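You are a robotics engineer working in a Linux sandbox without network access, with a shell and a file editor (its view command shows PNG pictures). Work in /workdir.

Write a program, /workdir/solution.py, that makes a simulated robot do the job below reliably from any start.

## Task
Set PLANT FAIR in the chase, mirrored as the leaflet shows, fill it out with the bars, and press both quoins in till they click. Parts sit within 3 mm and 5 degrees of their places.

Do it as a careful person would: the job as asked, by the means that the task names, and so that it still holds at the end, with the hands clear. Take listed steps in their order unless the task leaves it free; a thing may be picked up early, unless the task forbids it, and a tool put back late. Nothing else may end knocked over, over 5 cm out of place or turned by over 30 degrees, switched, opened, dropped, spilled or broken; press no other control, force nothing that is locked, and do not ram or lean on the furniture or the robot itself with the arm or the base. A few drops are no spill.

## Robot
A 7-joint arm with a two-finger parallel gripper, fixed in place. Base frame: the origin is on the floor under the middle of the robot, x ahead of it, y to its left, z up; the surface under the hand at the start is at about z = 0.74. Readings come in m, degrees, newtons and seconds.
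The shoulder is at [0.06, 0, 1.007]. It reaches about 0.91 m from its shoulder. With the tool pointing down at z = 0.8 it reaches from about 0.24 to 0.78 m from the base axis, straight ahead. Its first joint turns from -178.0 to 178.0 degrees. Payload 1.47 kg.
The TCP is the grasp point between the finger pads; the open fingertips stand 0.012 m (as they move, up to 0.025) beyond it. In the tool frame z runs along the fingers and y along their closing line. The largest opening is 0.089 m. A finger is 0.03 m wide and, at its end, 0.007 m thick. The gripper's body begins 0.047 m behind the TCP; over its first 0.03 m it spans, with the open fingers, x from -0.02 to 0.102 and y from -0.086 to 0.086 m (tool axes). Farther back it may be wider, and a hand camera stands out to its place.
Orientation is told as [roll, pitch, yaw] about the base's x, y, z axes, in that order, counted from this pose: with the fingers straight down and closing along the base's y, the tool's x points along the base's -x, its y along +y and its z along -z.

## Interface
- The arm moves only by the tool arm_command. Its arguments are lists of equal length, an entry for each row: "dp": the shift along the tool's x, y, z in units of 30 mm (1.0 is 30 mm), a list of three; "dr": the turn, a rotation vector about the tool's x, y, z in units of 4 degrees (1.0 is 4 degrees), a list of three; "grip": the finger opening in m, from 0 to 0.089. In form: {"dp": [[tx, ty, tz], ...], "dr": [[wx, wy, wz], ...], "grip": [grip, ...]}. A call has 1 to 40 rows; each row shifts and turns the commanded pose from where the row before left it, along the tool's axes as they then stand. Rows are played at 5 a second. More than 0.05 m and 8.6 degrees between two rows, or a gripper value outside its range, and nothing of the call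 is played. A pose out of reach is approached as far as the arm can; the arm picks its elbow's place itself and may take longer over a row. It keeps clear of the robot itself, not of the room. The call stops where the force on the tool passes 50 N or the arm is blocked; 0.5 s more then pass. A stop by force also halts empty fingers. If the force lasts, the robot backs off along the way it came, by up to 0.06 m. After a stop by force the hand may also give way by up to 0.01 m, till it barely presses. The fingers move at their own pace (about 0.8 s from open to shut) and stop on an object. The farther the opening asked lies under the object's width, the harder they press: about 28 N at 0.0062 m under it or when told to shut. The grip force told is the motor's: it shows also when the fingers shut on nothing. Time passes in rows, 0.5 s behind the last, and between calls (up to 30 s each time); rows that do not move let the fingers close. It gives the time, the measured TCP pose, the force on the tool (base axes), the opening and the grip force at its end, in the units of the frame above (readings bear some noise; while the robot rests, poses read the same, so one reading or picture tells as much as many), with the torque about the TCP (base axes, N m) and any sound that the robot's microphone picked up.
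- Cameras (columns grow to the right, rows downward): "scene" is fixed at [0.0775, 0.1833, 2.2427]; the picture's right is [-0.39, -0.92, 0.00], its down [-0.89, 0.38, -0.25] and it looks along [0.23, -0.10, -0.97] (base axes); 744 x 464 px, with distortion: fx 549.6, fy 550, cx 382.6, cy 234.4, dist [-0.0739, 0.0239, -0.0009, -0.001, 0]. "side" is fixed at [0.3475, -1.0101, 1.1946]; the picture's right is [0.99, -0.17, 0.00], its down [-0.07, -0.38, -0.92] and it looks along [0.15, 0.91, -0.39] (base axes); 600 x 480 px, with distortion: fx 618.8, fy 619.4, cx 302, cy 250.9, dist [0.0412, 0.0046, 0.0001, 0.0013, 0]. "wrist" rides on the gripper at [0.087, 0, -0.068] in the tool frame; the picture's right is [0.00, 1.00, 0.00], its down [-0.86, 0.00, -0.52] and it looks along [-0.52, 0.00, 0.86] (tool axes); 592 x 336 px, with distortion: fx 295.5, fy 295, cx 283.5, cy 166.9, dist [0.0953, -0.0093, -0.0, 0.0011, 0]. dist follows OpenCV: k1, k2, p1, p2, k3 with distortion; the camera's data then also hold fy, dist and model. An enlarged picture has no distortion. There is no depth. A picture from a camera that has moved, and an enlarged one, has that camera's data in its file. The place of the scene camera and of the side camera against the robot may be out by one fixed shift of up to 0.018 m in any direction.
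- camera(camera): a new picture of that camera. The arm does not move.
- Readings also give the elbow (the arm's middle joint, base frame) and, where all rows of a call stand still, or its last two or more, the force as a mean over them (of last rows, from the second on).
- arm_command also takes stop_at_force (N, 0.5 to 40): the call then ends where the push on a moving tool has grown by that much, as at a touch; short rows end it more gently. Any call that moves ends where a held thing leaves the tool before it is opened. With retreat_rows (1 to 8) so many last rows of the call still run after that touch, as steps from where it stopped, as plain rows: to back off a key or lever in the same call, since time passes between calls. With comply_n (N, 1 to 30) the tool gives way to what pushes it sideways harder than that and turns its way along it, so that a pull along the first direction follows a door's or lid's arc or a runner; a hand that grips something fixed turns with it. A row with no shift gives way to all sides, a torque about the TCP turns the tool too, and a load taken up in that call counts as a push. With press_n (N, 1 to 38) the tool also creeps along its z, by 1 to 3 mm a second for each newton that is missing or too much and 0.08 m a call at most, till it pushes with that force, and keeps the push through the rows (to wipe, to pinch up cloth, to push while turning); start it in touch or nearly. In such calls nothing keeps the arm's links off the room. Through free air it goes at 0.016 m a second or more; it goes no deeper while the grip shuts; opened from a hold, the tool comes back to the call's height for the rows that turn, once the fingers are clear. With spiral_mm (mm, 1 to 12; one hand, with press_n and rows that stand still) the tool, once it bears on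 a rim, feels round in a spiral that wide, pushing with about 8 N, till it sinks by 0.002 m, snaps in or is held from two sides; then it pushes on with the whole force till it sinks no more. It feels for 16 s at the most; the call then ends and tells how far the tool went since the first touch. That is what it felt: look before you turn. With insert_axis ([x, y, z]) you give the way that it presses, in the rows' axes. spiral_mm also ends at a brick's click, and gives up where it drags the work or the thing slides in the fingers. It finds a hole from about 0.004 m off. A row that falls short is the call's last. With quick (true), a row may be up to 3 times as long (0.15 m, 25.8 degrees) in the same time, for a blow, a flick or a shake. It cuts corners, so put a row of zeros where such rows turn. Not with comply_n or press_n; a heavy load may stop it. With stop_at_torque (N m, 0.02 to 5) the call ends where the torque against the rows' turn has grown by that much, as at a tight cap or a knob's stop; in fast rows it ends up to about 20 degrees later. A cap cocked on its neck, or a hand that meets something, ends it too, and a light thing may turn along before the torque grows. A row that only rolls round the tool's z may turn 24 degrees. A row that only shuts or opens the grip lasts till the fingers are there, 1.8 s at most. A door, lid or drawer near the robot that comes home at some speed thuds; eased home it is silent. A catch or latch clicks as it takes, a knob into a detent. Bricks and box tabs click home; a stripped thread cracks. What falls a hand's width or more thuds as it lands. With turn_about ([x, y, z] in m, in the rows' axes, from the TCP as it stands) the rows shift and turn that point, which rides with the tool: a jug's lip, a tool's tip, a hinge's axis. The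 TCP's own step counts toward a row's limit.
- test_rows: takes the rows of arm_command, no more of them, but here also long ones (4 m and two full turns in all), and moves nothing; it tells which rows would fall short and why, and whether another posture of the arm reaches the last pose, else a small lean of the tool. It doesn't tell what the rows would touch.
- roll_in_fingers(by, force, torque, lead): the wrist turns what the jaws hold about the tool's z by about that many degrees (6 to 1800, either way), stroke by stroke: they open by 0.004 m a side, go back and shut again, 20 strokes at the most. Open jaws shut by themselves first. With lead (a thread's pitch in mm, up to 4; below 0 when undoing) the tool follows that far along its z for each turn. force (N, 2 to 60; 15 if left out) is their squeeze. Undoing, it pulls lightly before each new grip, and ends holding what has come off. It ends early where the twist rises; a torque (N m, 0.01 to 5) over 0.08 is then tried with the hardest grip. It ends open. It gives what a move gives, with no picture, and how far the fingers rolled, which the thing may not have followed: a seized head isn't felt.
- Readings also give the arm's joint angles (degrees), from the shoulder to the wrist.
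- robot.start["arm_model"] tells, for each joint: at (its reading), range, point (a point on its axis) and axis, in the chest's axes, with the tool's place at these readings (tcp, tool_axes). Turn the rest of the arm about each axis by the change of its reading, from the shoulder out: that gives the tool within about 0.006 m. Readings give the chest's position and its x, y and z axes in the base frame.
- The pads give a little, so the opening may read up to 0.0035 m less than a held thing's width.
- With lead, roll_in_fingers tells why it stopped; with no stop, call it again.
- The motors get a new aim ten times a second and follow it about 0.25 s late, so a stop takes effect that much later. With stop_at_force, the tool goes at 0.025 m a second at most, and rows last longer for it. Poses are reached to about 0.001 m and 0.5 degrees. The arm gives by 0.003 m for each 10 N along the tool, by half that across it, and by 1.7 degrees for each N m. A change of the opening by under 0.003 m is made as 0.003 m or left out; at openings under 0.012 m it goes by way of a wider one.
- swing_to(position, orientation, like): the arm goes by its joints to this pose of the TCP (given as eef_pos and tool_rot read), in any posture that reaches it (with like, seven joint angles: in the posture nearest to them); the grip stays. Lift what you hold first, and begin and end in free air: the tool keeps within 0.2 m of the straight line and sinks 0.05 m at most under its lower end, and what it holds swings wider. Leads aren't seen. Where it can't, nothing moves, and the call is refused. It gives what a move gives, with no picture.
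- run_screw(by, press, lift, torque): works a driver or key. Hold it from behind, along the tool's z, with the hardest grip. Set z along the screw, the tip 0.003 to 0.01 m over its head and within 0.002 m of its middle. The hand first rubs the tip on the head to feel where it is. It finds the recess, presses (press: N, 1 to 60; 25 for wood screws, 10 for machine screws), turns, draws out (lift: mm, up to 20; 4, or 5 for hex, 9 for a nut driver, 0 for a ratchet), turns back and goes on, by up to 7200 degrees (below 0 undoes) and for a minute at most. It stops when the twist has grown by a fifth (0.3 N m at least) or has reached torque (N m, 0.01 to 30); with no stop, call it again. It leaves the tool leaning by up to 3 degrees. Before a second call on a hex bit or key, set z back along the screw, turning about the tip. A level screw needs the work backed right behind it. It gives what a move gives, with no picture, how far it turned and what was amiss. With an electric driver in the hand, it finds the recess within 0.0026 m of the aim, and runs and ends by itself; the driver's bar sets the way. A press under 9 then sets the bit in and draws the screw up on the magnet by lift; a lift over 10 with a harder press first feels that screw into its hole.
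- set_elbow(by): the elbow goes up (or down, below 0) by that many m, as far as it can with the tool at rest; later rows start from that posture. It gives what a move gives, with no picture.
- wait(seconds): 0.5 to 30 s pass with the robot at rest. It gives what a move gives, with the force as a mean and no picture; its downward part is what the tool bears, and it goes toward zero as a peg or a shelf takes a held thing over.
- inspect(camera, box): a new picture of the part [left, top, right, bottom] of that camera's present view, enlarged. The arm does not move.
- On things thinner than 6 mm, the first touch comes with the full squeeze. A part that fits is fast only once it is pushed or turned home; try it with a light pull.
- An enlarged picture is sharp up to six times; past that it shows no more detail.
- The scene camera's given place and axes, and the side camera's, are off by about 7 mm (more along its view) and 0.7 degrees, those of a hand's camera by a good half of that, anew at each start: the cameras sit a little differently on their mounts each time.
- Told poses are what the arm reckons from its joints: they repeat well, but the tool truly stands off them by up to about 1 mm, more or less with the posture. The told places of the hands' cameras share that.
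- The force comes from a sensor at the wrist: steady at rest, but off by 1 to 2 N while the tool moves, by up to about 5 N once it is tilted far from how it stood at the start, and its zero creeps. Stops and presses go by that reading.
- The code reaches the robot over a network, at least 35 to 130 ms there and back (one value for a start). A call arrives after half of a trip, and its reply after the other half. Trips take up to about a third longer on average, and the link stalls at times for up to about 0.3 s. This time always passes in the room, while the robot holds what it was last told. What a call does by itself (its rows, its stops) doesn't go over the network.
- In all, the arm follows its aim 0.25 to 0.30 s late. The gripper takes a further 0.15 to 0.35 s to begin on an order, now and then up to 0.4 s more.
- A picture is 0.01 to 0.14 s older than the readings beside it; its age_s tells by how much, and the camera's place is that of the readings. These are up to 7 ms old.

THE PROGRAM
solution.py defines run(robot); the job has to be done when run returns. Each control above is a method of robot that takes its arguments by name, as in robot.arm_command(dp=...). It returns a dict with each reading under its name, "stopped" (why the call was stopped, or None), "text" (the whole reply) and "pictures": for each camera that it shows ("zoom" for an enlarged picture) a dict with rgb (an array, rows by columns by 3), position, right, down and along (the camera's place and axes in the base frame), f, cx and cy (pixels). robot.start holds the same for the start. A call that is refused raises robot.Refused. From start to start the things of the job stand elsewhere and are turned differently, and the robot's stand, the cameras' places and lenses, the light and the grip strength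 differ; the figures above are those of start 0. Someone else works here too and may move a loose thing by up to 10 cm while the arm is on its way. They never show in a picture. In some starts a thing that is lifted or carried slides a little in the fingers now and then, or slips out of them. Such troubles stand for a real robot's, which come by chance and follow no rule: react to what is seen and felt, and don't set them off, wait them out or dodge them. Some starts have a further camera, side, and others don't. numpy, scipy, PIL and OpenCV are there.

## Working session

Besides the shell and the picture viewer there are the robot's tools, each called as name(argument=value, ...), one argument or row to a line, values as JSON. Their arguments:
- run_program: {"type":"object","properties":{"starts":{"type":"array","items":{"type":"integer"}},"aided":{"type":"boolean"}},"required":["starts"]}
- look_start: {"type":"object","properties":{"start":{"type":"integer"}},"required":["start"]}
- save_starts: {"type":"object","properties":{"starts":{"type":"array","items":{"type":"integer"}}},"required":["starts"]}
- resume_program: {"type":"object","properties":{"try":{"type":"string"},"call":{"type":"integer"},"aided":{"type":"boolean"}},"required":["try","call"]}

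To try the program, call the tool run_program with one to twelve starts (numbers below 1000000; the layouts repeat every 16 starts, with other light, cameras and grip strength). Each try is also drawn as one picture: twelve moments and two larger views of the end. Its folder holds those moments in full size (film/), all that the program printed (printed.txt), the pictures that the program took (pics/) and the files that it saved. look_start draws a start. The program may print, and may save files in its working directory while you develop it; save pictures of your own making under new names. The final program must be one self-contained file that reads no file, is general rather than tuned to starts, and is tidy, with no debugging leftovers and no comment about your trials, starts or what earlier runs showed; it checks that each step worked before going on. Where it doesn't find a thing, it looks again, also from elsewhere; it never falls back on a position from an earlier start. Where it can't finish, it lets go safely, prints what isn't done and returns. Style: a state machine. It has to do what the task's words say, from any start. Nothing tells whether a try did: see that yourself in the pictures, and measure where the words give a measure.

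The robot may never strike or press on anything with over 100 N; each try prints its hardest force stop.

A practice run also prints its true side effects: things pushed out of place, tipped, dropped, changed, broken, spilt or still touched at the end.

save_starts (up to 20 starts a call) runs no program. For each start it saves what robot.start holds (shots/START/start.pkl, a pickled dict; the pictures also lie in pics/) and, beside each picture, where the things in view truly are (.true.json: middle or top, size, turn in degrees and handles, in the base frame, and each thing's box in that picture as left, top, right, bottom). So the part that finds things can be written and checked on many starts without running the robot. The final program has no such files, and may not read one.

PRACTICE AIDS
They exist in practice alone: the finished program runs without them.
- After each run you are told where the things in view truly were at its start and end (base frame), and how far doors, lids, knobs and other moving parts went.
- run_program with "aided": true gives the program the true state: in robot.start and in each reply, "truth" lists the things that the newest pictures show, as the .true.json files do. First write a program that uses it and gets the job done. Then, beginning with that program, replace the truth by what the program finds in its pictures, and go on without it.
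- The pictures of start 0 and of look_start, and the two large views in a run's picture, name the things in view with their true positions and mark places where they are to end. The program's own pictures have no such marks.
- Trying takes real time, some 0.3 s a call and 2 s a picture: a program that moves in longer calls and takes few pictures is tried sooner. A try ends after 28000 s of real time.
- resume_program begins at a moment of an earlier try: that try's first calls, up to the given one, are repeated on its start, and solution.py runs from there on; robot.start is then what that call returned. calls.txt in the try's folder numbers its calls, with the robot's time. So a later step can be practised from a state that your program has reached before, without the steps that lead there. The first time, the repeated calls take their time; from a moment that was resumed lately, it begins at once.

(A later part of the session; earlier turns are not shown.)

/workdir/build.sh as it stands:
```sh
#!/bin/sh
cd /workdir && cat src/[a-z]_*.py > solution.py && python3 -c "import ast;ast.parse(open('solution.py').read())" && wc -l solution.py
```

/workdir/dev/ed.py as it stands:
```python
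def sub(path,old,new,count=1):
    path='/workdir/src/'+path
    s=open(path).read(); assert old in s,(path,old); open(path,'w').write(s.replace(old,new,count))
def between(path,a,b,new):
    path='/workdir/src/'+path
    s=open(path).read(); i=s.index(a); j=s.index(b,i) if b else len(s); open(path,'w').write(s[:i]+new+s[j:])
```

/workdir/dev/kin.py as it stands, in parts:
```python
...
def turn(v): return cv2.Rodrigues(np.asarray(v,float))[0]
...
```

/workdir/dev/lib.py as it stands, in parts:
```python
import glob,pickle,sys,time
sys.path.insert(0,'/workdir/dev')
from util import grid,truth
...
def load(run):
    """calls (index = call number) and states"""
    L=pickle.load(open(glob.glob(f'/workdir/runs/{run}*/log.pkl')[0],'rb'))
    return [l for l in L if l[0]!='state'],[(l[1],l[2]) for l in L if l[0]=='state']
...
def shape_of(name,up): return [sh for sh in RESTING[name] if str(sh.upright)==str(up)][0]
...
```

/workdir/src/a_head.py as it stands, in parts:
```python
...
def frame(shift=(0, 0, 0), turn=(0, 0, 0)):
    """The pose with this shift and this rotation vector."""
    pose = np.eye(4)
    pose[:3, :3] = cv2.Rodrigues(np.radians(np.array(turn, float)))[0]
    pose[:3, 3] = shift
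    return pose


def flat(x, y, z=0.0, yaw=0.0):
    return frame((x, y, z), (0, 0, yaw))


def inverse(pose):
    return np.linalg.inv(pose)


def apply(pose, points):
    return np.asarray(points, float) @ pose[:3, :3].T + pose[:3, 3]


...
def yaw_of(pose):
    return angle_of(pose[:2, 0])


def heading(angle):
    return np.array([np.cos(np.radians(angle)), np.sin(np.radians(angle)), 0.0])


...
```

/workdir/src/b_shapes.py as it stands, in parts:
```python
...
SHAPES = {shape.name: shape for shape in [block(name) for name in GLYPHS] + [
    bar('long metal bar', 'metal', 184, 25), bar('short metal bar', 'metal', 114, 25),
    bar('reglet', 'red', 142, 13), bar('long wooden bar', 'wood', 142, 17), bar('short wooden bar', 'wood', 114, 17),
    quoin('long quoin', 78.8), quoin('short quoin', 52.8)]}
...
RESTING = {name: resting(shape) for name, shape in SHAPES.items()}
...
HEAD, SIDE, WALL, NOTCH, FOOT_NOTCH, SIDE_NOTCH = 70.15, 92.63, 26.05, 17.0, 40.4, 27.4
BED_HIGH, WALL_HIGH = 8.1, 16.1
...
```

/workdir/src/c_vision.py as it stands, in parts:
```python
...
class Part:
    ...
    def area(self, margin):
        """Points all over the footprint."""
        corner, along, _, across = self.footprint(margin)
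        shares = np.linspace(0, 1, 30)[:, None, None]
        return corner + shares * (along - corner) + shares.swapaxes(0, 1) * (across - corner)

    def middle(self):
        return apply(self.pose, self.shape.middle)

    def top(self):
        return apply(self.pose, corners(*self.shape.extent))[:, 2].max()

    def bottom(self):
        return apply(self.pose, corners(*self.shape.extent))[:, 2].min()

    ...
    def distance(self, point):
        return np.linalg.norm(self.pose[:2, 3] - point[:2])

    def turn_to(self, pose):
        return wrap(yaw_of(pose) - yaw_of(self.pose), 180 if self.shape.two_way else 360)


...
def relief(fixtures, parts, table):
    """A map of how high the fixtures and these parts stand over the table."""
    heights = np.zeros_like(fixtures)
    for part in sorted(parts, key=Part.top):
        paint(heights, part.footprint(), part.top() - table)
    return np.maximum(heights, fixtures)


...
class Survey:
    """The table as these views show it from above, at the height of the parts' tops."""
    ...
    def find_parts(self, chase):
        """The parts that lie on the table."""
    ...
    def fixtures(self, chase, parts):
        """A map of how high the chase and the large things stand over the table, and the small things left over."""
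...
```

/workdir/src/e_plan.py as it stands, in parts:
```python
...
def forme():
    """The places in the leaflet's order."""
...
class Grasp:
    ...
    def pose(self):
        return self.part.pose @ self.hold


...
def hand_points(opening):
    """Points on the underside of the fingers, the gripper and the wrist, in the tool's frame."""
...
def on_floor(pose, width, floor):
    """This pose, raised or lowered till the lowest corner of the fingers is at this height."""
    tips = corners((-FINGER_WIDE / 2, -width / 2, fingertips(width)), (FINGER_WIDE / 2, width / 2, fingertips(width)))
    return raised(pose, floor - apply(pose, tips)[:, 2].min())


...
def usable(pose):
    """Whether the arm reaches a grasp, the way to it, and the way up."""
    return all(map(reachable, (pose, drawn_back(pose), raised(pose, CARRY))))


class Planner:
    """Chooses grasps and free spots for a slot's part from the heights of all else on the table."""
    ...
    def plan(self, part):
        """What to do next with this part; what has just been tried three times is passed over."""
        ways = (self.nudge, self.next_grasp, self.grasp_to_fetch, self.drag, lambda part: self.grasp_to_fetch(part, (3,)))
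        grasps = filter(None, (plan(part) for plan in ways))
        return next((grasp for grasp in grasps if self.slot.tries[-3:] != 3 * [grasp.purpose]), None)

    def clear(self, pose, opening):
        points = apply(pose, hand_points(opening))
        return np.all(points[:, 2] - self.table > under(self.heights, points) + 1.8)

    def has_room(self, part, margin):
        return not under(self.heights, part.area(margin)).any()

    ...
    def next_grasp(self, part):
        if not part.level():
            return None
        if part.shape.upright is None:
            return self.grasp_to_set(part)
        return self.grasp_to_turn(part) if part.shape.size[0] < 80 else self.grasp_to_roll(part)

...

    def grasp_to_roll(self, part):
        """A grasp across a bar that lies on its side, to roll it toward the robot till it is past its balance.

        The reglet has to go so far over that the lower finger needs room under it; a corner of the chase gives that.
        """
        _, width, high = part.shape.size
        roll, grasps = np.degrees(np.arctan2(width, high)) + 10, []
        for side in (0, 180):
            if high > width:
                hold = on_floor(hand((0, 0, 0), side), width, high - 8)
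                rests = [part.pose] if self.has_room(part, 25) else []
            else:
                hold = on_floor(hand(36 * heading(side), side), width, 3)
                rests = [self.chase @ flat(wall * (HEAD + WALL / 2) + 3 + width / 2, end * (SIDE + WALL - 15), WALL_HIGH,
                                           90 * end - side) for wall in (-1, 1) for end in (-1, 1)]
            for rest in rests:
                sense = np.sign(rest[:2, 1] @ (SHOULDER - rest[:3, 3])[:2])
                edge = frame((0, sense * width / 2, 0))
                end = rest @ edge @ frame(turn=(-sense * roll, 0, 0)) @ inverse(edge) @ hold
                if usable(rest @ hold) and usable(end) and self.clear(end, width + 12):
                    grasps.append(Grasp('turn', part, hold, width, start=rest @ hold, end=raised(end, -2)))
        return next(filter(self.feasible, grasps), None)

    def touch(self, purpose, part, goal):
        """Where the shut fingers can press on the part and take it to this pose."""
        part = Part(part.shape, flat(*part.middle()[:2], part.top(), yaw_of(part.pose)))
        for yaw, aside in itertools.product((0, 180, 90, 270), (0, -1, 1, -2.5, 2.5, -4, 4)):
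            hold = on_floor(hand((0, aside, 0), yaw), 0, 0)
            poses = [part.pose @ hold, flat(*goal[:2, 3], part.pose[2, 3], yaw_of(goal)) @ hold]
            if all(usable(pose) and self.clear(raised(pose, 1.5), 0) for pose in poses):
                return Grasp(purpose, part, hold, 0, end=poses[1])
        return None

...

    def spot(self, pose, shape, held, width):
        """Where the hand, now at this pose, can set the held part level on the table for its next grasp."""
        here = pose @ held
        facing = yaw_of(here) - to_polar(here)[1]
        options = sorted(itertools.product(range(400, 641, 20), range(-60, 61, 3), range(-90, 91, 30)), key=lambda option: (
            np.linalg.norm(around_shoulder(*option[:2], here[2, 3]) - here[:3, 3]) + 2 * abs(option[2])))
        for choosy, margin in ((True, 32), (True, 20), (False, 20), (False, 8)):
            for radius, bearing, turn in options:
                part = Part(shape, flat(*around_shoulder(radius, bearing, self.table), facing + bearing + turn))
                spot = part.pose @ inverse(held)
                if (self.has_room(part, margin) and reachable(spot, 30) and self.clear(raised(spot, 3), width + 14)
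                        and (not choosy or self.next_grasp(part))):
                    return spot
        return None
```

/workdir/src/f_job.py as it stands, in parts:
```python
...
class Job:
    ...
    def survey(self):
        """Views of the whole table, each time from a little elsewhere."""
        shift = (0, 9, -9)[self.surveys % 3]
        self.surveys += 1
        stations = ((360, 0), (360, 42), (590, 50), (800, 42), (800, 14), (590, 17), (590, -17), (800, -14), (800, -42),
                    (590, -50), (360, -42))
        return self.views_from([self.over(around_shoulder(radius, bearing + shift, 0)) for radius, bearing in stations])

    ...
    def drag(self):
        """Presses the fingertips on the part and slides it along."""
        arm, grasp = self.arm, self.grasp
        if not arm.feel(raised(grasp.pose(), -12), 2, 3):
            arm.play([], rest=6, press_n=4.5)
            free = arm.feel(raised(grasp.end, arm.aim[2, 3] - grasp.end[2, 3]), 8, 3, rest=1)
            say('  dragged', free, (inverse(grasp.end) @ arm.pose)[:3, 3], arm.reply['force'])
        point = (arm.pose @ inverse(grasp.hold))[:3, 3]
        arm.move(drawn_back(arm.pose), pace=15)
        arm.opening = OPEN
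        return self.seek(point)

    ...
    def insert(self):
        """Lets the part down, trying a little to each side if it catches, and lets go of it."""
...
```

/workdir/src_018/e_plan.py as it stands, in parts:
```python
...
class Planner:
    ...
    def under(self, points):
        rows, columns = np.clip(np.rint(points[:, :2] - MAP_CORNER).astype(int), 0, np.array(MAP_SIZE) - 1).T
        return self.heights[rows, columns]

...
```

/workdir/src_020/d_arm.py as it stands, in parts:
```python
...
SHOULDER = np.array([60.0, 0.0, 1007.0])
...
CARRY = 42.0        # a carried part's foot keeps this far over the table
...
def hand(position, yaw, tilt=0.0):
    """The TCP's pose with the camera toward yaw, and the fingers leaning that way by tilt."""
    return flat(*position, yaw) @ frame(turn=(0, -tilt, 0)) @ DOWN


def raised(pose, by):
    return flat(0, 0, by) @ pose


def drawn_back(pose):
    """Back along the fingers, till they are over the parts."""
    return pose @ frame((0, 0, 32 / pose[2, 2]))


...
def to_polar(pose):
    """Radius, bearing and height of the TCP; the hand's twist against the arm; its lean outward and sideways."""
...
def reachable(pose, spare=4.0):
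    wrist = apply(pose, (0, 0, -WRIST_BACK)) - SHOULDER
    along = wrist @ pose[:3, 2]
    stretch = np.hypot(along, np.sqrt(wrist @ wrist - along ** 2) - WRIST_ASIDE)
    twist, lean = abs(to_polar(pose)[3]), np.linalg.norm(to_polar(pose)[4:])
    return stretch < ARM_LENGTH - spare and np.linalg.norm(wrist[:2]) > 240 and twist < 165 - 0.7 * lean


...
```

```bash
cd /workdir && cat > /tmp/e3.py <<'EOF'
import sys; sys.path.insert(0,'/workdir/dev')
from ed import *
between('e_plan.py','    def touch(self, purpose','    def spot(self','''    def touch(self, purpose, part, shift, turn=0):
        """Where the shut fingers can press on the part and give it this shift and turn."""
        part = Part(part.shape, flat(*part.middle()[:2], part.top(), yaw_of(part.pose)))
        goal = flat(*shift[:2]) @ part.pose @ flat(0, 0, 0, turn)
        for yaw, aside in itertools.product((0, 180, 90, 270), (0, -1, 1, -2.5, 2.5, -4, 4)):
            hold = on_floor(hand((0, aside, 0), yaw), 0, 0)
            if all(usable(pose) and self.clear(raised(pose, 1.5), 0) for pose in (part.pose @ hold, goal @ hold)):
                return Grasp(purpose, part, hold, 0, end=goal @ hold)
        return None

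    def nudge(self, part):
        """Slides a part that stands on the bed near its place into it."""
        goal = self.chase @ flat(*self.slot.pack) @ self.slot.place
        if (part.shape.upright is None and part.top() < goal[2, 3] + part.shape.extent[1, 2] + 2.8
                and part.distance(goal[:, 3]) < 30 and abs(part.turn_to(goal)) < 50):
            return self.touch('nudge', part, (goal - part.pose)[:, 3], part.turn_to(goal))
        return None

    def drag(self, part):
        """Slides the part to where the fingers have the most room around it."""
        def blocked(shift, margin):
            return np.mean(under(self.heights, part.area(margin) + shift) > part.bottom() - self.table + 3)
        shifts = [shift for angle in range(0, 360, 15) for shift in itertools.takewhile(
            lambda shift: blocked(shift, -3) < blocked(0, -3) + 0.01, np.arange(4, 45, 4)[:, None] * heading(angle))]
        shifts.sort(key=lambda shift: blocked(shift, 14) + np.linalg.norm(shift) / 2000)
        return next(filter(None, (self.touch('drag', part, shift) for shift in shifts[:20])), None)

''')
sub('e_plan.py','facing = yaw_of(here)','twist = yaw_of(here)')
sub('e_plan.py','facing + bearing + turn','twist + bearing + turn')
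sub('f_job.py','raised(grasp.pose(), -12)','raised(grasp.pose(), -16)')
EOF
python3 /tmp/e3.py && ./build.sh && cat > dev/t28.py <<'EOF'
exec(open('/workdir/dev/lib.py').read())
for s in map(int,sys.argv[1:]):
    V,ch=survey(s); V=[v for v in V if v.focal>400]
    sv=Survey(V,740); P=sv.find_parts(ch); fix,odd=sv.fixtures(ch,P)
    pickle.dump((ch,fix.astype('float16'),[(p.shape.name,p.shape.upright,p.pose) for p in P]),open(f'/workdir/dev/world{s}.pkl','wb'))
    print(s,len(P),len(odd))
EOF
timeout 550 python3 dev/t28.py 0 1 2 3 4 5 6 7
```

```text
1639 solution.py
0 19 0
1 19 0
2 19 1
3 19 5
4 19 0
5 19 0
6 19 1
7 19 0
```

```bash
cd /workdir && cat > dev/t29.py <<'EOF'
exec(open('/workdir/dev/lib.py').read())
for s in map(int,sys.argv[1:]):
    ch,fix,P=pickle.load(open(f'/workdir/dev/world{s}.pkl','rb')); fix=fix.astype('float32')
    parts=[Part(shape_of(n,u),p) for n,u,p in P]; slots=forme(); out=[]
    for slot in slots:
        part=min((p for p in parts if p.shape.name==slot.name),key=lambda p:p.distance(SHOULDER))
        t=time.time()
        pl=Planner(relief(fix,[p for p in parts if p is not part]+[q.part for q in slots if q.part],740),740,slot,ch)
        g=pl.plan(part); txt=slot.name[:8]+':'+(g.purpose if g else 'NONE')
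        if g and g.purpose=='fetch':
            spot=pl.spot(g.pose(),part.shape,inverse(g.shut),g.width); txt+='(t%d %s)'%(np.linalg.norm(to_polar(g.pose())[4:]),'nospot' if spot is None else 'ok')
        if time.time()-t>1: txt+='[%.1fs]'%(time.time()-t)
        # toppled bars on a free spot
        if slot.name in('reglet','long metal bar','short metal bar'):
            sh=RESTING[slot.name][1]; top=Part(sh,part.pose); hold=on_floor(hand((0,0,0),0),sh.size[1],3)
            t=time.time(); spot=pl.spot(top.pose@hold,sh,inverse(hold),sh.size[1]); g2=pl.next_grasp(Part(sh,spot@inverse(hold)))
            txt+='<roll %s %.1fs>'%(g2 and to_polar(g2.end).round().astype(int).tolist(),time.time()-t)
        if not txt.endswith(':set'): out.append(txt)
        parts.remove(part); slot.part=Part(SHAPES[slot.name],ch@slot.place)
    print(s,ch[:2,3].round(),' '.join(out))
EOF
timeout 550 python3 dev/t29.py 0 1 2 3 4 5 6 7
```

```text
0 [606. -10.] long met:set<roll [562, -33, 774, 32, 24, -37] 0.0s> short me:set<roll [571, -27, 774, 14, 11, -43] 0.0s> P:fetch(t45 ok) reglet:fetch(t11 ok)<roll None 11.6s> A:fetch(t38 ok) flower:fetch(t21 ok) long quo:fetch(t0 ok) short qu:fetch(t22 ok)
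1 [605. -10.] long met:set<roll [430, -38, 774, 72, 42, -14] 0.1s> short me:fetch(t11 ok)<roll [617, -50, 774, -47, 32, 30] 0.0s> reglet:set<roll None 12.2s> flower:fetch(t30 ok) long woo:fetch(t38 ok) long quo:turn short qu:fetch(t0 ok)
2 [605. -60.] long met:fetch(t22 ok)<roll [629, -45, 774, 19, 15, -42] 0.0s> short me:fetch(t38 ok)<roll [631, -48, 774, -15, 12, 43] 0.0s> reglet:set<roll None 9.9s> A:fetch(t11 ok) long quo:fetch(t0 ok) short qu:fetch(t11 ok)
3 [604.  90.] long met:set<roll [432, -26, 774, 13, 10, -43] 0.0s> short me:set<roll [573, -24, 774, 12, 9, -43] 0.1s> T:fetch(t38 ok) N:fetch(t11 ok) P:fetch(t21 ok) reglet:set<roll [499, 27, 782, 62, 56, -29] 0.0s> F:fetch(t11 ok) flower:fetch(t11 ok) long quo:turn short qu:fetch(t29 ok)
4 [605. -10.] long met:set<roll [625, -48, 774, -27, 20, 40] 0.0s> short me:set<roll [612, -25, 774, 119, 39, 21] 0.0s> P:fetch(t29 ok) reglet:fetch(t12 ok)<roll None 11.8s> flower:fetch(t0 ok) F:fetch(t21 ok) flower:fetch(t21 ok) long quo:fetch(t30 ok) short qu:fetch(t0 ok)
5 [605. -10.] long met:set<roll [626, -36, 774, 24, 18, -40] 0.0s> short me:set<roll [509, -34, 774, 101, 43, 9] 0.0s> N:fetch(t45 ok) L:fetch(t45 ok) reglet:set<roll None 12.6s> flower:fetch(t45 ok) long quo:fetch(t0 ok) short qu:fetch(t30 ok)
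6 [605. -61.] long met:fetch(t38 ok)<roll [630, -57, 774, 18, 13, -42] 0.1s> short me:set<roll [611, -26, 774, -116, 40, -20] 0.0s> T:fetch(t22 ok) P:fetch(t11 ok) reglet:set<roll None 5.8s> flower:fetch(t11 ok) long quo:turn short qu:fetch(t0 ok)
7 [605. -10.] long met:set<roll [625, -30, 774, 27, 20, -39] 0.0s> short me:fetch(t0 ok)<roll [491, -28, 774, -67, 41, 17] 0.0s> T:fetch(t11 ok) reglet:fetch(t22 ok)<roll None 10.7s> A:fetch(t45 ok) F:fetch(t11 ok) long quo:fetch(t0 ok) short qu:turn
```

```bash
cd /workdir && cat > /tmp/t.py <<'EOF'
exec(open('/workdir/dev/lib.py').read())
for s in (0,2,3):
    ch,fix,P=pickle.load(open(f'/workdir/dev/world{s}.pkl','rb')); fix=fix.astype('float32')
    parts=[Part(shape_of(n,u),p) for n,u,p in P]; slots=forme()
    for slot in slots[:7]:
        part=min((p for p in parts if p.shape.name==slot.name),key=lambda p:p.distance(SHOULDER)); parts.remove(part); slot.part=Part(SHAPES[slot.name],ch@slot.place)
    self=Planner(relief(fix,parts+[q.part for q in slots if q.part],740),740,slots[7],ch)
    _,width,high=RESTING['reglet'][1].size; roll=np.degrees(np.arctan2(width, high)) + 10
    for side in (0,):
        hold = on_floor(hand(36 * heading(side), side), width, 3)
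        for wall in (-1,1):
          for e in (-1,1):
                rest=self.chase @ flat(wall * (HEAD + WALL / 2) + 3 + width / 2, e * (SIDE + WALL - 15), WALL_HIGH, 90 * e - side)
                sense = np.sign(rest[:2, 1] @ (SHOULDER - rest[:3, 3])[:2])
                edge = frame((0, sense * width / 2, 0))
                end = rest @ edge @ frame(turn=(-sense * roll, 0, 0)) @ inverse(edge) @ hold
                pts=apply(end,hand_points(width+12)); gap=pts[:,2]-740-under(self.heights,pts); k=gap.argmin()
                print(s,wall,e,usable(rest@hold),usable(end),[reachable(p) for p in (end,drawn_back(end),raised(end,CARRY))],to_polar(end),round(gap[k],1),hand_points(width+12)[k],pts[k],under(self.heights,pts[k]))
EOF
python3 /tmp/t.py
```

```text
0 -1 -1 True False [np.True_, np.False_, np.True_] [468.83 -18.63 784.46 -71.56  59.89  19.96] 4.2 [-15.    27.6   16.72] [ 506.76 -134.78  752.28] 8.1015625
0 -1 1 True False [np.True_, np.False_, np.True_] [463.69  16.23 784.46  73.58  60.55 -17.85] 4.2 [-15.   -27.6   16.72] [507.61 114.58 752.28] 8.1015625
0 1 -1 True True [np.True_, np.True_, np.True_] [628.85 -13.83 784.46 -76.36  61.35  14.88] -18.8 [-20.    67.64 -47.  ] [ 598.19 -130.09  745.36] 24.203125
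0 1 1 True True [np.True_, np.True_, np.True_] [625.02  11.91 784.46  77.89  61.73 -13.24] -18.8 [-20.   -67.64 -47.  ] [599.   109.27 745.36] 24.203125
2 -1 -1 True True [np.True_, np.True_, np.True_] [487.51 -24.27 784.46 -65.42  57.41  26.26] -11.4 [ 53.2   67.64 -47.  ] [ 432.2  -254.    745.36] 16.8
2 -1 1 True False [np.False_, np.False_, np.False_] [449.9   10.11 784.46  80.2   62.21 -10.75] 4.2 [-15.   -27.6   16.72] [505.44  63.96 752.28] 8.1015625
2 1 -1 True True [np.True_, np.True_, np.True_] [642.52 -18.09 784.46 -71.6   59.9   19.92] -18.8 [-20.    67.64 -47.  ] [ 598.15 -179.91  745.36] 24.203125
2 1 1 True True [np.True_, np.True_, np.True_] [614.47   7.47 784.46  82.84  62.64  -7.87] -18.8 [-20.   -67.64 -47.  ] [596.87  59.45 745.36] 24.203125
3 -1 -1 True False [np.False_, np.False_, np.False_] [444.89  -6.34 784.46 -83.7   62.75   6.93] 4.2 [-15.    27.6   16.72] [504.62 -34.15 752.28] 8.1015625
3 -1 1 True True [np.True_, np.True_, np.True_] [498.68  27.49 784.46  62.47  55.98 -29.18] 4.2 [-15.   -27.6   16.72] [504.8  215.21 752.28] 8.1015625
3 1 -1 True True [np.True_, np.True_, np.True_] [610.51  -4.63 784.46 -85.41  62.93   5.05] -18.8 [-20.    67.64 -47.  ] [596.04 -29.22 745.36] 24.203125
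3 1 1 True True [np.True_, np.True_, np.True_] [650.75  20.71 784.46  69.25  59.04 -22.36] -18.8 [-20.   -67.64 -47.  ] [596.21 210.14 745.36] 24.203125
```

```bash
cd /workdir && cat > /tmp/e3.py <<'EOF'
import sys; sys.path.insert(0,'/workdir/dev')
from ed import *
between('e_plan.py','    def grasp_to_roll(self','    def touch(self','''    def grasp_to_roll(self, part):
        """A grasp across a bar that lies on its side, to roll it over till it is past its balance.

        The reglet has to go so far that the lower finger needs room under it; a corner of the chase gives that.
        """
        _, width, high = part.shape.size
        roll, options = np.degrees(np.arctan2(width, high)) + 10, []
        if high > width and self.has_room(part, 25):
            options = [(on_floor(hand((0, 0, 0), side), width, high - 8), part.pose, (SHOULDER - part.middle()) * (1, 1, 0))
                       for side in (0, 180)]
        elif high < width:
            for (yaw, across, along), corner, end, side in itertools.product(
                    ((180, HEAD, SIDE), (90, SIDE, HEAD), (-90, SIDE, HEAD)), (-1, 1), (-1, 1), (0, 180)):
                wall = self.chase @ flat(0, 0, WALL_HIGH, yaw)
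                rest = wall @ flat(across + WALL / 2 - 3 - width / 2, corner * (along + WALL - 15), 0, 90 * corner * end)
                options.append((on_floor(hand((36 * end, 0, 0), side), width, 3), rest, wall[:3, 0]))
        grasps = []
        for hold, rest, toward in options:
            sense = np.sign(rest[:3, 1] @ toward)
            edge = frame((0, sense * width / 2, 0))
            rolled = rest @ edge @ frame(turn=(-sense * roll, 0, 0)) @ inverse(edge) @ hold
            if usable(rest @ hold) and usable(rolled) and self.clear(rolled, width + 12):
                grasps.append(Grasp('turn', part, hold, width, start=rest @ hold, end=raised(rolled, -2)))
        return next(filter(self.feasible, grasps), None)

''')
sub('d_arm.py','32 / pose[2, 2]','32 / min(pose[2, 2], -0.7)')
sub('d_arm.py','np.linalg.norm(wrist[:2]) > 240','np.linalg.norm(wrist[:2]) > 200')
EOF
python3 /tmp/e3.py && ./build.sh && timeout 550 python3 dev/t29.py 0 1 2 3 4 5 6 7 | grep -o "^[0-9] \|reglet[^>]*>" | paste - -
```

```text
1641 solution.py
0 	reglet:fetch(t11 ok)<roll [464, 16, 782, -106, 61, -18] 0.1s>
1 	reglet:set<roll [468, -19, 782, 109, 60, 20] 0.1s>
2 	reglet:set<roll [488, -24, 782, 115, 57, 26] 0.1s>
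3 	reglet:set<roll [499, 27, 782, -118, 56, -29] 0.1s>
4 	reglet:fetch(t12 ok)<roll [461, 16, 782, -106, 61, -17] 0.1s>
5 	reglet:set<roll [463, 16, 782, 73, 60, -18] 0.1s>
6 	reglet:set<roll [487, -24, 782, 114, 58, 26] 0.1s>
7 	reglet:fetch(t22 ok)<roll [461, 16, 782, -106, 61, -17] 0.1s>
```

```bash
cd /workdir && cat > /tmp/e3.py <<'EOF'
import sys; sys.path.insert(0,'/workdir/dev')
from ed import *
sub('e_plan.py','''end=raised(rolled, -2)))
        return next(filter(self.feasible, grasps), None)''','''end=raised(rolled, -2)))
        return next(filter(self.feasible, sorted(grasps, key=lambda grasp: abs(to_polar(grasp.end)[3]))), None)''')
EOF
python3 /tmp/e3.py && ./build.sh
```

```text
1641 solution.py
```

run_program(
  starts=[8,9,10,11],
  aided=true,
)

```text
start 8: the program ran to its end; ended at 1293 s after 860 calls; force stops 0; side effects: none; picture: runs/024_start8/film.png
truly, at the start (base frame, m): long metal bar middle [0.665, -0.523, 0.749], turned -94.0 degrees; short metal bar middle [0.565, -0.394, 0.749], turned -142.0 degrees; red reglet middle [0.457, -0.552, 0.749], turned 39.0 degrees; short wooden bar middle [0.425, -0.098, 0.749], turned 144.0 degrees; long wooden bar middle [0.702, -0.314, 0.749], turned 67.0 degrees; wood type t block middle [0.411, 0.008, 0.752], turned 133.0 degrees; wood type n block middle [0.816, 0.195, 0.752], turned -45.0 degrees; wood type a block middle [0.532, 0.12, 0.752], turned 105.0 degrees; wood type l block middle [0.689, 0.376, 0.752], turned 49.0 degrees; wood type p block middle [0.398, 0.223, 0.752], turned 162.0 degrees; flower ornament middle [0.515, 0.302, 0.752], turned 47.0 degrees; wood type r block middle [0.544, 0.462, 0.752], turned 83.0 degrees; wood type i block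 middle [0.65, 0.317, 0.752], turned 56.0 degrees; wood type a block middle [0.454, 0.153, 0.752], turned -43.0 degrees; wood type f block middle [0.701, 0.224, 0.752], turned -179.0 degrees; flower ornament middle [0.472, 0.433, 0.752], turned 111.0 degrees
truly, at the end (base frame, m): long metal bar middle [0.663, -0.06, 0.757], turned -90.0 degrees; short metal bar middle [0.593, 0.02, 0.757], turned 180.0 degrees; red reglet middle [0.601, -0.063, 0.757], turned 90.0 degrees; short wooden bar middle [0.592, -0.144, 0.756], turned 180.0 degrees; long wooden bar middle [0.544, -0.063, 0.757], turned 90.0 degrees; wood type t block middle [0.629, -0.006, 0.76], turned -90.0 degrees; wood type n block middle [0.629, -0.035, 0.76], turned -90.0 degrees; wood type a block middle [0.574, -0.073, 0.76], turned -90.0 degrees; wood type l block middle [0.629, -0.095, 0.76], turned -90.0 degrees; wood type p block middle [0.629, -0.12, 0.76], turned -90.0 degrees; flower ornament middle [0.574, -0.003, 0.76], turned 90.0 degrees; wood type r block middle [0.574, -0.028, 0.76], turned -90.0 degrees; wood type i block middle [0.574, -0.049, 0.76], turned 90.0 degrees; wood type a block middle [0.629, -0.067, 0.76], turned -90.0 degrees; wood type f block middle [0.574, -0.101, 0.76], turned -90.0 degrees; flower ornament middle [0.574, -0.123, 0.76], turned 90.0 degrees
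Setback: it found no way there; nothing moved
Setback: it found no way there; nothing moved
Setback: the fingers missed the short wooden bar
Setback: it found no way there; nothing moved
Setback: it found no way there; nothing moved
Setback: it found no way there; nothing moved
Setback: it found no way there; nothing moved
Setback: it found no way there; nothing moved
Setback: it found no way there; nothing moved
Setback: it found no way there; nothing moved
Setback: it found no way there; nothing moved
Setback: it found no way there; nothing moved
Setback: it found no way there; nothing moved
Setback: it found no way there; nothing moved
Setback: it found no way there; nothing moved
Setback: it found no way there; nothing moved
Setback: it found no way there; nothing moved
Setback: it found no way there; nothing moved
Setback: it found no way there; nothing moved
Setback: it found no way there; nothing moved
Setback: it found no way there; nothing moved
Setback: it found no way there; nothing moved
Setback: it found no way there; nothing moved
Setback: it found no way there; nothing moved
Setback: it found no way there; nothing moved
Setback: it found no way there; nothing moved
Setback: it found no way there; nothing moved
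Setback: it found no way there; nothing moved
Setback: it found no way there; nothing moved
Setback: it found no way there; nothing moved
Setback: it found no way there; nothing moved
Setback: it found no way there; nothing moved
Setback: it found no way there; nothing moved
Setback: it found no way there; nothing moved
Setback: it found no way there; nothing moved
Setback: it found no way there; nothing moved
Setback: it found no way there; nothing moved
Setback: it found no way there; nothing moved
Setback: it found no way there; nothing moved
Setback: it found no way there; nothing moved
Not done: long quoin, short quoin

start 9: the program ran to its end; ended at 1109 s after 630 calls; force stops 0; side effects: none; picture: runs/024_start9/film.png
truly, at the start (base frame, m): long metal bar middle [0.694, -0.424, 0.749], turned -166.0 degrees; short metal bar middle [0.666, -0.263, 0.749], turned -1.0 degrees; red reglet middle [0.455, -0.17, 0.749], turned -1.0 degrees; short wooden bar middle [0.506, -0.234, 0.749], turned -150.0 degrees; long wooden bar middle [0.565, -0.339, 0.749], turned 14.0 degrees; wood type t block middle [0.743, 0.142, 0.752], turned 104.0 degrees; wood type n block middle [0.842, 0.254, 0.752], turned -122.0 degrees; wood type a block middle [0.583, 0.252, 0.752], turned 18.0 degrees; wood type l block middle [0.541, 0.467, 0.752], turned -15.0 degrees; wood type p block middle [0.431, 0.452, 0.752], turned 118.0 degrees; flower ornament middle [0.721, 0.281, 0.752], turned -30.0 degrees; wood type r block middle [0.754, 0.375, 0.752], turned -28.0 degrees; wood type i block middle [0.542, 0.341, 0.752], turned -57.0 degrees; wood type a block middle [0.437, 0.022, 0.752], turned -118.0 degrees; wood type f block middle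 [0.744, 0.499, 0.752], turned -84.0 degrees; flower ornament middle [0.616, 0.383, 0.752], turned 153.0 degrees
truly, at the end (base frame, m): long metal bar middle [0.663, -0.01, 0.757], turned -90.0 degrees; short metal bar middle [0.593, 0.07, 0.757], turned 0.0 degrees; red reglet middle [0.602, -0.013, 0.757], turned 90.0 degrees; short wooden bar middle [0.592, -0.093, 0.757], turned -180.0 degrees; long wooden bar middle [0.544, -0.013, 0.757], turned 90.0 degrees; wood type t block middle [0.629, 0.044, 0.76], turned -90.0 degrees; wood type n block middle [0.629, 0.015, 0.76], turned -90.0 degrees; wood type a block middle [0.574, -0.023, 0.76], turned -90.0 degrees; wood type l block middle [0.629, -0.045, 0.76], turned -90.0 degrees; wood type p block middle [0.629, -0.07, 0.76], turned -90.0 degrees; flower ornament middle [0.574, -0.074, 0.76], turned 90.0 degrees; wood type r block middle [0.574, 0.022, 0.76], turned -90.0 degrees; wood type i block middle [0.574, 0.001, 0.76], turned -90.0 degrees; wood type a block middle [0.629, -0.017, 0.76], turned -90.0 degrees; wood type f block middle [0.574, -0.051, 0.76], turned -90.0 degrees; flower ornament middle [0.574, 0.047, 0.76], turned 90.0 degrees
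The forme is set and both quoins have clicked.

start 10: the program ran to its end; ended at 1165 s after 687 calls; force stops 0; side effects: none; picture: runs/024_start10/film.png
truly, at the start (base frame, m): long metal bar middle [0.479, -0.474, 0.749], turned 52.0 degrees; short metal bar middle [0.75, -0.442, 0.749], turned -52.0 degrees; red reglet middle [0.654, -0.276, 0.749], turned -2.0 degrees; short wooden bar middle [0.603, -0.197, 0.749], turned -163.0 degrees; long wooden bar middle [0.633, -0.328, 0.749], turned -174.0 degrees; wood type t block middle [0.532, 0.375, 0.752], turned 146.0 degrees; wood type n block middle [0.633, 0.252, 0.752], turned -173.0 degrees; wood type a block middle [0.843, 0.32, 0.752], turned 141.0 degrees; wood type l block middle [0.78, -0.013, 0.752], turned -166.0 degrees; wood type p block middle [0.438, 0.106, 0.752], turned -49.0 degrees; flower ornament middle [0.547, 0.455, 0.752], turned 135.0 degrees; wood type r block middle [0.514, 0.256, 0.752], turned -116.0 degrees; wood type i block middle [0.786, 0.18, 0.752], turned -7.0 degrees; wood type a block middle [0.467, 0.364, 0.752], turned 109.0 degrees; wood type f block middle [0.392, 0.185, 0.752], turned 67.0 degrees; flower ornament middle [0.599, 0.317, 0.752], turned 167.0 degrees
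truly, at the end (base frame, m): long metal bar middle [0.663, -0.01, 0.757], turned 90.0 degrees; short metal bar middle [0.592, 0.07, 0.757], turned 0.0 degrees; red reglet middle [0.602, -0.013, 0.757], turned 90.0 degrees; short wooden bar middle [0.593, -0.093, 0.757], turned -180.0 degrees; long wooden bar middle [0.544, -0.014, 0.757], turned -90.0 degrees; wood type t block middle [0.629, 0.044, 0.76], turned -90.0 degrees; wood type n block middle [0.629, 0.015, 0.76], turned 90.0 degrees; wood type a block middle [0.574, -0.023, 0.76], turned -90.0 degrees; wood type l block middle [0.629, -0.045, 0.76], turned -90.0 degrees; wood type p block middle [0.629, -0.07, 0.76], turned -90.0 degrees; flower ornament middle [0.574, -0.074, 0.76], turned 90.0 degrees; wood type r block middle [0.574, 0.022, 0.76], turned -90.0 degrees; wood type i block middle [0.574, 0.001, 0.76], turned -90.0 degrees; wood type a block middle [0.629, -0.017, 0.76], turned -90.0 degrees; wood type f block middle [0.574, -0.051, 0.76], turned -90.0 degrees; flower ornament middle [0.574, 0.047, 0.76], turned 90.0 degrees
Setback: it found no way there; nothing moved
The forme is set and both quoins have clicked.

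start 11: the program ran to its end; ended at 1801 s after 1051 calls; force stops 0; side effects: none; picture: runs/024_start11/film.png
truly, at the start (base frame, m): long metal bar middle [0.569, -0.525, 0.749], turned -141.0 degrees; short metal bar middle [0.774, -0.462, 0.749], turned -84.0 degrees; red reglet middle [0.61, -0.398, 0.749], turned 3.0 degrees; short wooden bar middle [0.44, -0.246, 0.749], turned 32.0 degrees; long wooden bar middle [0.564, -0.342, 0.749], turned 0.0 degrees; wood type t block middle [0.446, 0.072, 0.752], turned 18.0 degrees; wood type n block middle [0.521, 0.12, 0.752], turned 8.0 degrees; wood type a block middle [0.425, 0.407, 0.752], turned -7.0 degrees; wood type l block middle [0.66, 0.261, 0.752], turned -177.0 degrees; wood type p block middle [0.424, 0.259, 0.752], turned 3.0 degrees; flower ornament middle [0.743, 0.251, 0.752], turned -54.0 degrees; wood type r block middle [0.55, 0.305, 0.752], turned 5.0 degrees; wood type i block middle [0.622, 0.147, 0.752], turned 84.0 degrees; wood type a block middle [0.601, 0.203, 0.752], turned -167.0 degrees; wood type f block middle [0.737, 0.449, 0.752], turned -69.0 degrees; flower ornament middle [0.758, 0.035, 0.752], turned -172.0 degrees
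truly, at the end (base frame, m): long metal bar middle [0.663, -0.06, 0.757], turned -90.0 degrees; short metal bar middle [0.593, 0.02, 0.757], turned 0.0 degrees; red reglet middle [0.602, -0.064, 0.757], turned 90.0 degrees; short wooden bar middle [0.44, -0.246, 0.749], turned 32.0 degrees; long wooden bar middle [0.564, -0.342, 0.749], turned 0.0 degrees; wood type t block middle [0.629, -0.006, 0.76], turned -90.0 degrees; wood type n block middle [0.629, -0.035, 0.76], turned -90.0 degrees; wood type a block middle [0.629, -0.067, 0.76], turned -90.0 degrees; wood type l block middle [0.629, -0.096, 0.76], turned -90.0 degrees; wood type p block middle [0.629, -0.122, 0.76], turned -90.0 degrees; flower ornament middle [0.743, 0.251, 0.752], turned -54.0 degrees; wood type r block middle [0.57, -0.028, 0.76], turned -90.0 degrees; wood type i block middle [0.57, -0.049, 0.76], turned 90.0 degrees; wood type a block middle [0.433, -0.144, 0.752], turned -104.0 degrees; wood type f block middle [0.737, 0.449, 0.752], turned -69.0 degrees; flower ornament middle [0.57, -0.003, 0.76], turned -90.0 degrees
Not done: A, F, flower, long wooden bar, short wooden bar, long quoin, short quoin
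```

```bash
cd /workdir; grep -n "SETBACK\|located\|NO GRASP\|MISPL\|EARLY\|!!\|search" runs/024_start8/trace.txt | head -40; echo; tail -n +330 runs/024_start8/trace.txt | head -5; grep -n "short wooden" runs/024_start8/trace.txt
```

```text
25:  located None [-142.91 -300.62   -8.1 ] 84.32 0.0
67:  located None [ 20.97 312.86  -8.1 ] 52.82 0.0
98:  located None [-26.92 436.    -8.1 ] 142.27 0.0
140:MISPLACED L
144:  located None [ 25.46 -31.87   1.45] -0.52 7.03
146:NO GRASP L
147:# search call 297 t 514.2
151:SETBACK it found no way there; nothing moved
156:  located None [ 25.36 -31.65   1.38] 0.31 7.74
158:NO GRASP L
159:# search call 333 t 573.6
163:SETBACK it found no way there; nothing moved
168:  located None [ 24.24 -35.28   0.  ] 0.31 0.0
292:MISPLACED short wooden bar
296:  located None [-12.25 -79.71  14.38] -179.99 41.7
300:SETBACK the fingers missed the short wooden bar
304:  located None [-13.2  -83.86   0.  ] 179.93 0.0
315:SETBACK it found no way there; nothing moved
318:SETBACK it found no way there; nothing moved
321:SETBACK it found no way there; nothing moved
324:SETBACK it found no way there; nothing moved
327:SETBACK it found no way there; nothing moved
330:SETBACK it found no way there; nothing moved
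333:SETBACK it found no way there; nothing moved
336:SETBACK it found no way there; nothing moved
339:SETBACK it found no way there; nothing moved
342:SETBACK it found no way there; nothing moved
345:SETBACK it found no way there; nothing moved
348:SETBACK it found no way there; nothing moved
351:SETBACK it found no way there; nothing moved
354:SETBACK it found no way there; nothing moved
357:SETBACK it found no way there; nothing moved
360:SETBACK it found no way there; nothing moved
363:SETBACK it found no way there; nothing moved
366:SETBACK it found no way there; nothing moved
369:SETBACK it found no way there; nothing moved
372:SETBACK it found no way there; nothing moved
375:SETBACK it found no way there; nothing moved
378:SETBACK it found no way there; nothing moved
381:SETBACK it found no way there; nothing moved

SETBACK it found no way there; nothing moved
# recover call 632 t 1063.3
# relocate call 634 t 1066.2
SETBACK it found no way there; nothing moved
# recover call 638 t 1070.2
278:short wooden bar set [377.36 -15.08 774.24 -21.05   0.     0.  ] 28.6 9.5
281:short wooden bar set [377.34 -15.08 774.24 -21.01   0.     0.  ] 28.6 9.5
291:  check short wooden bar 0.46 0.63 0.6 [0.73 3.31 3.43] 0.07 3.43 5.18
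292:MISPLACED short wooden bar
298:short wooden bar fetch [559.29 -16.87 796.31 -96.34 -18.7    2.01] 78.6 15.18
300:SETBACK the fingers missed the short wooden bar
307:  check short wooden bar 0.84 0.9 0.98 [-0.39 -0.58  0.  ] -0.1 1.15 2.43
```

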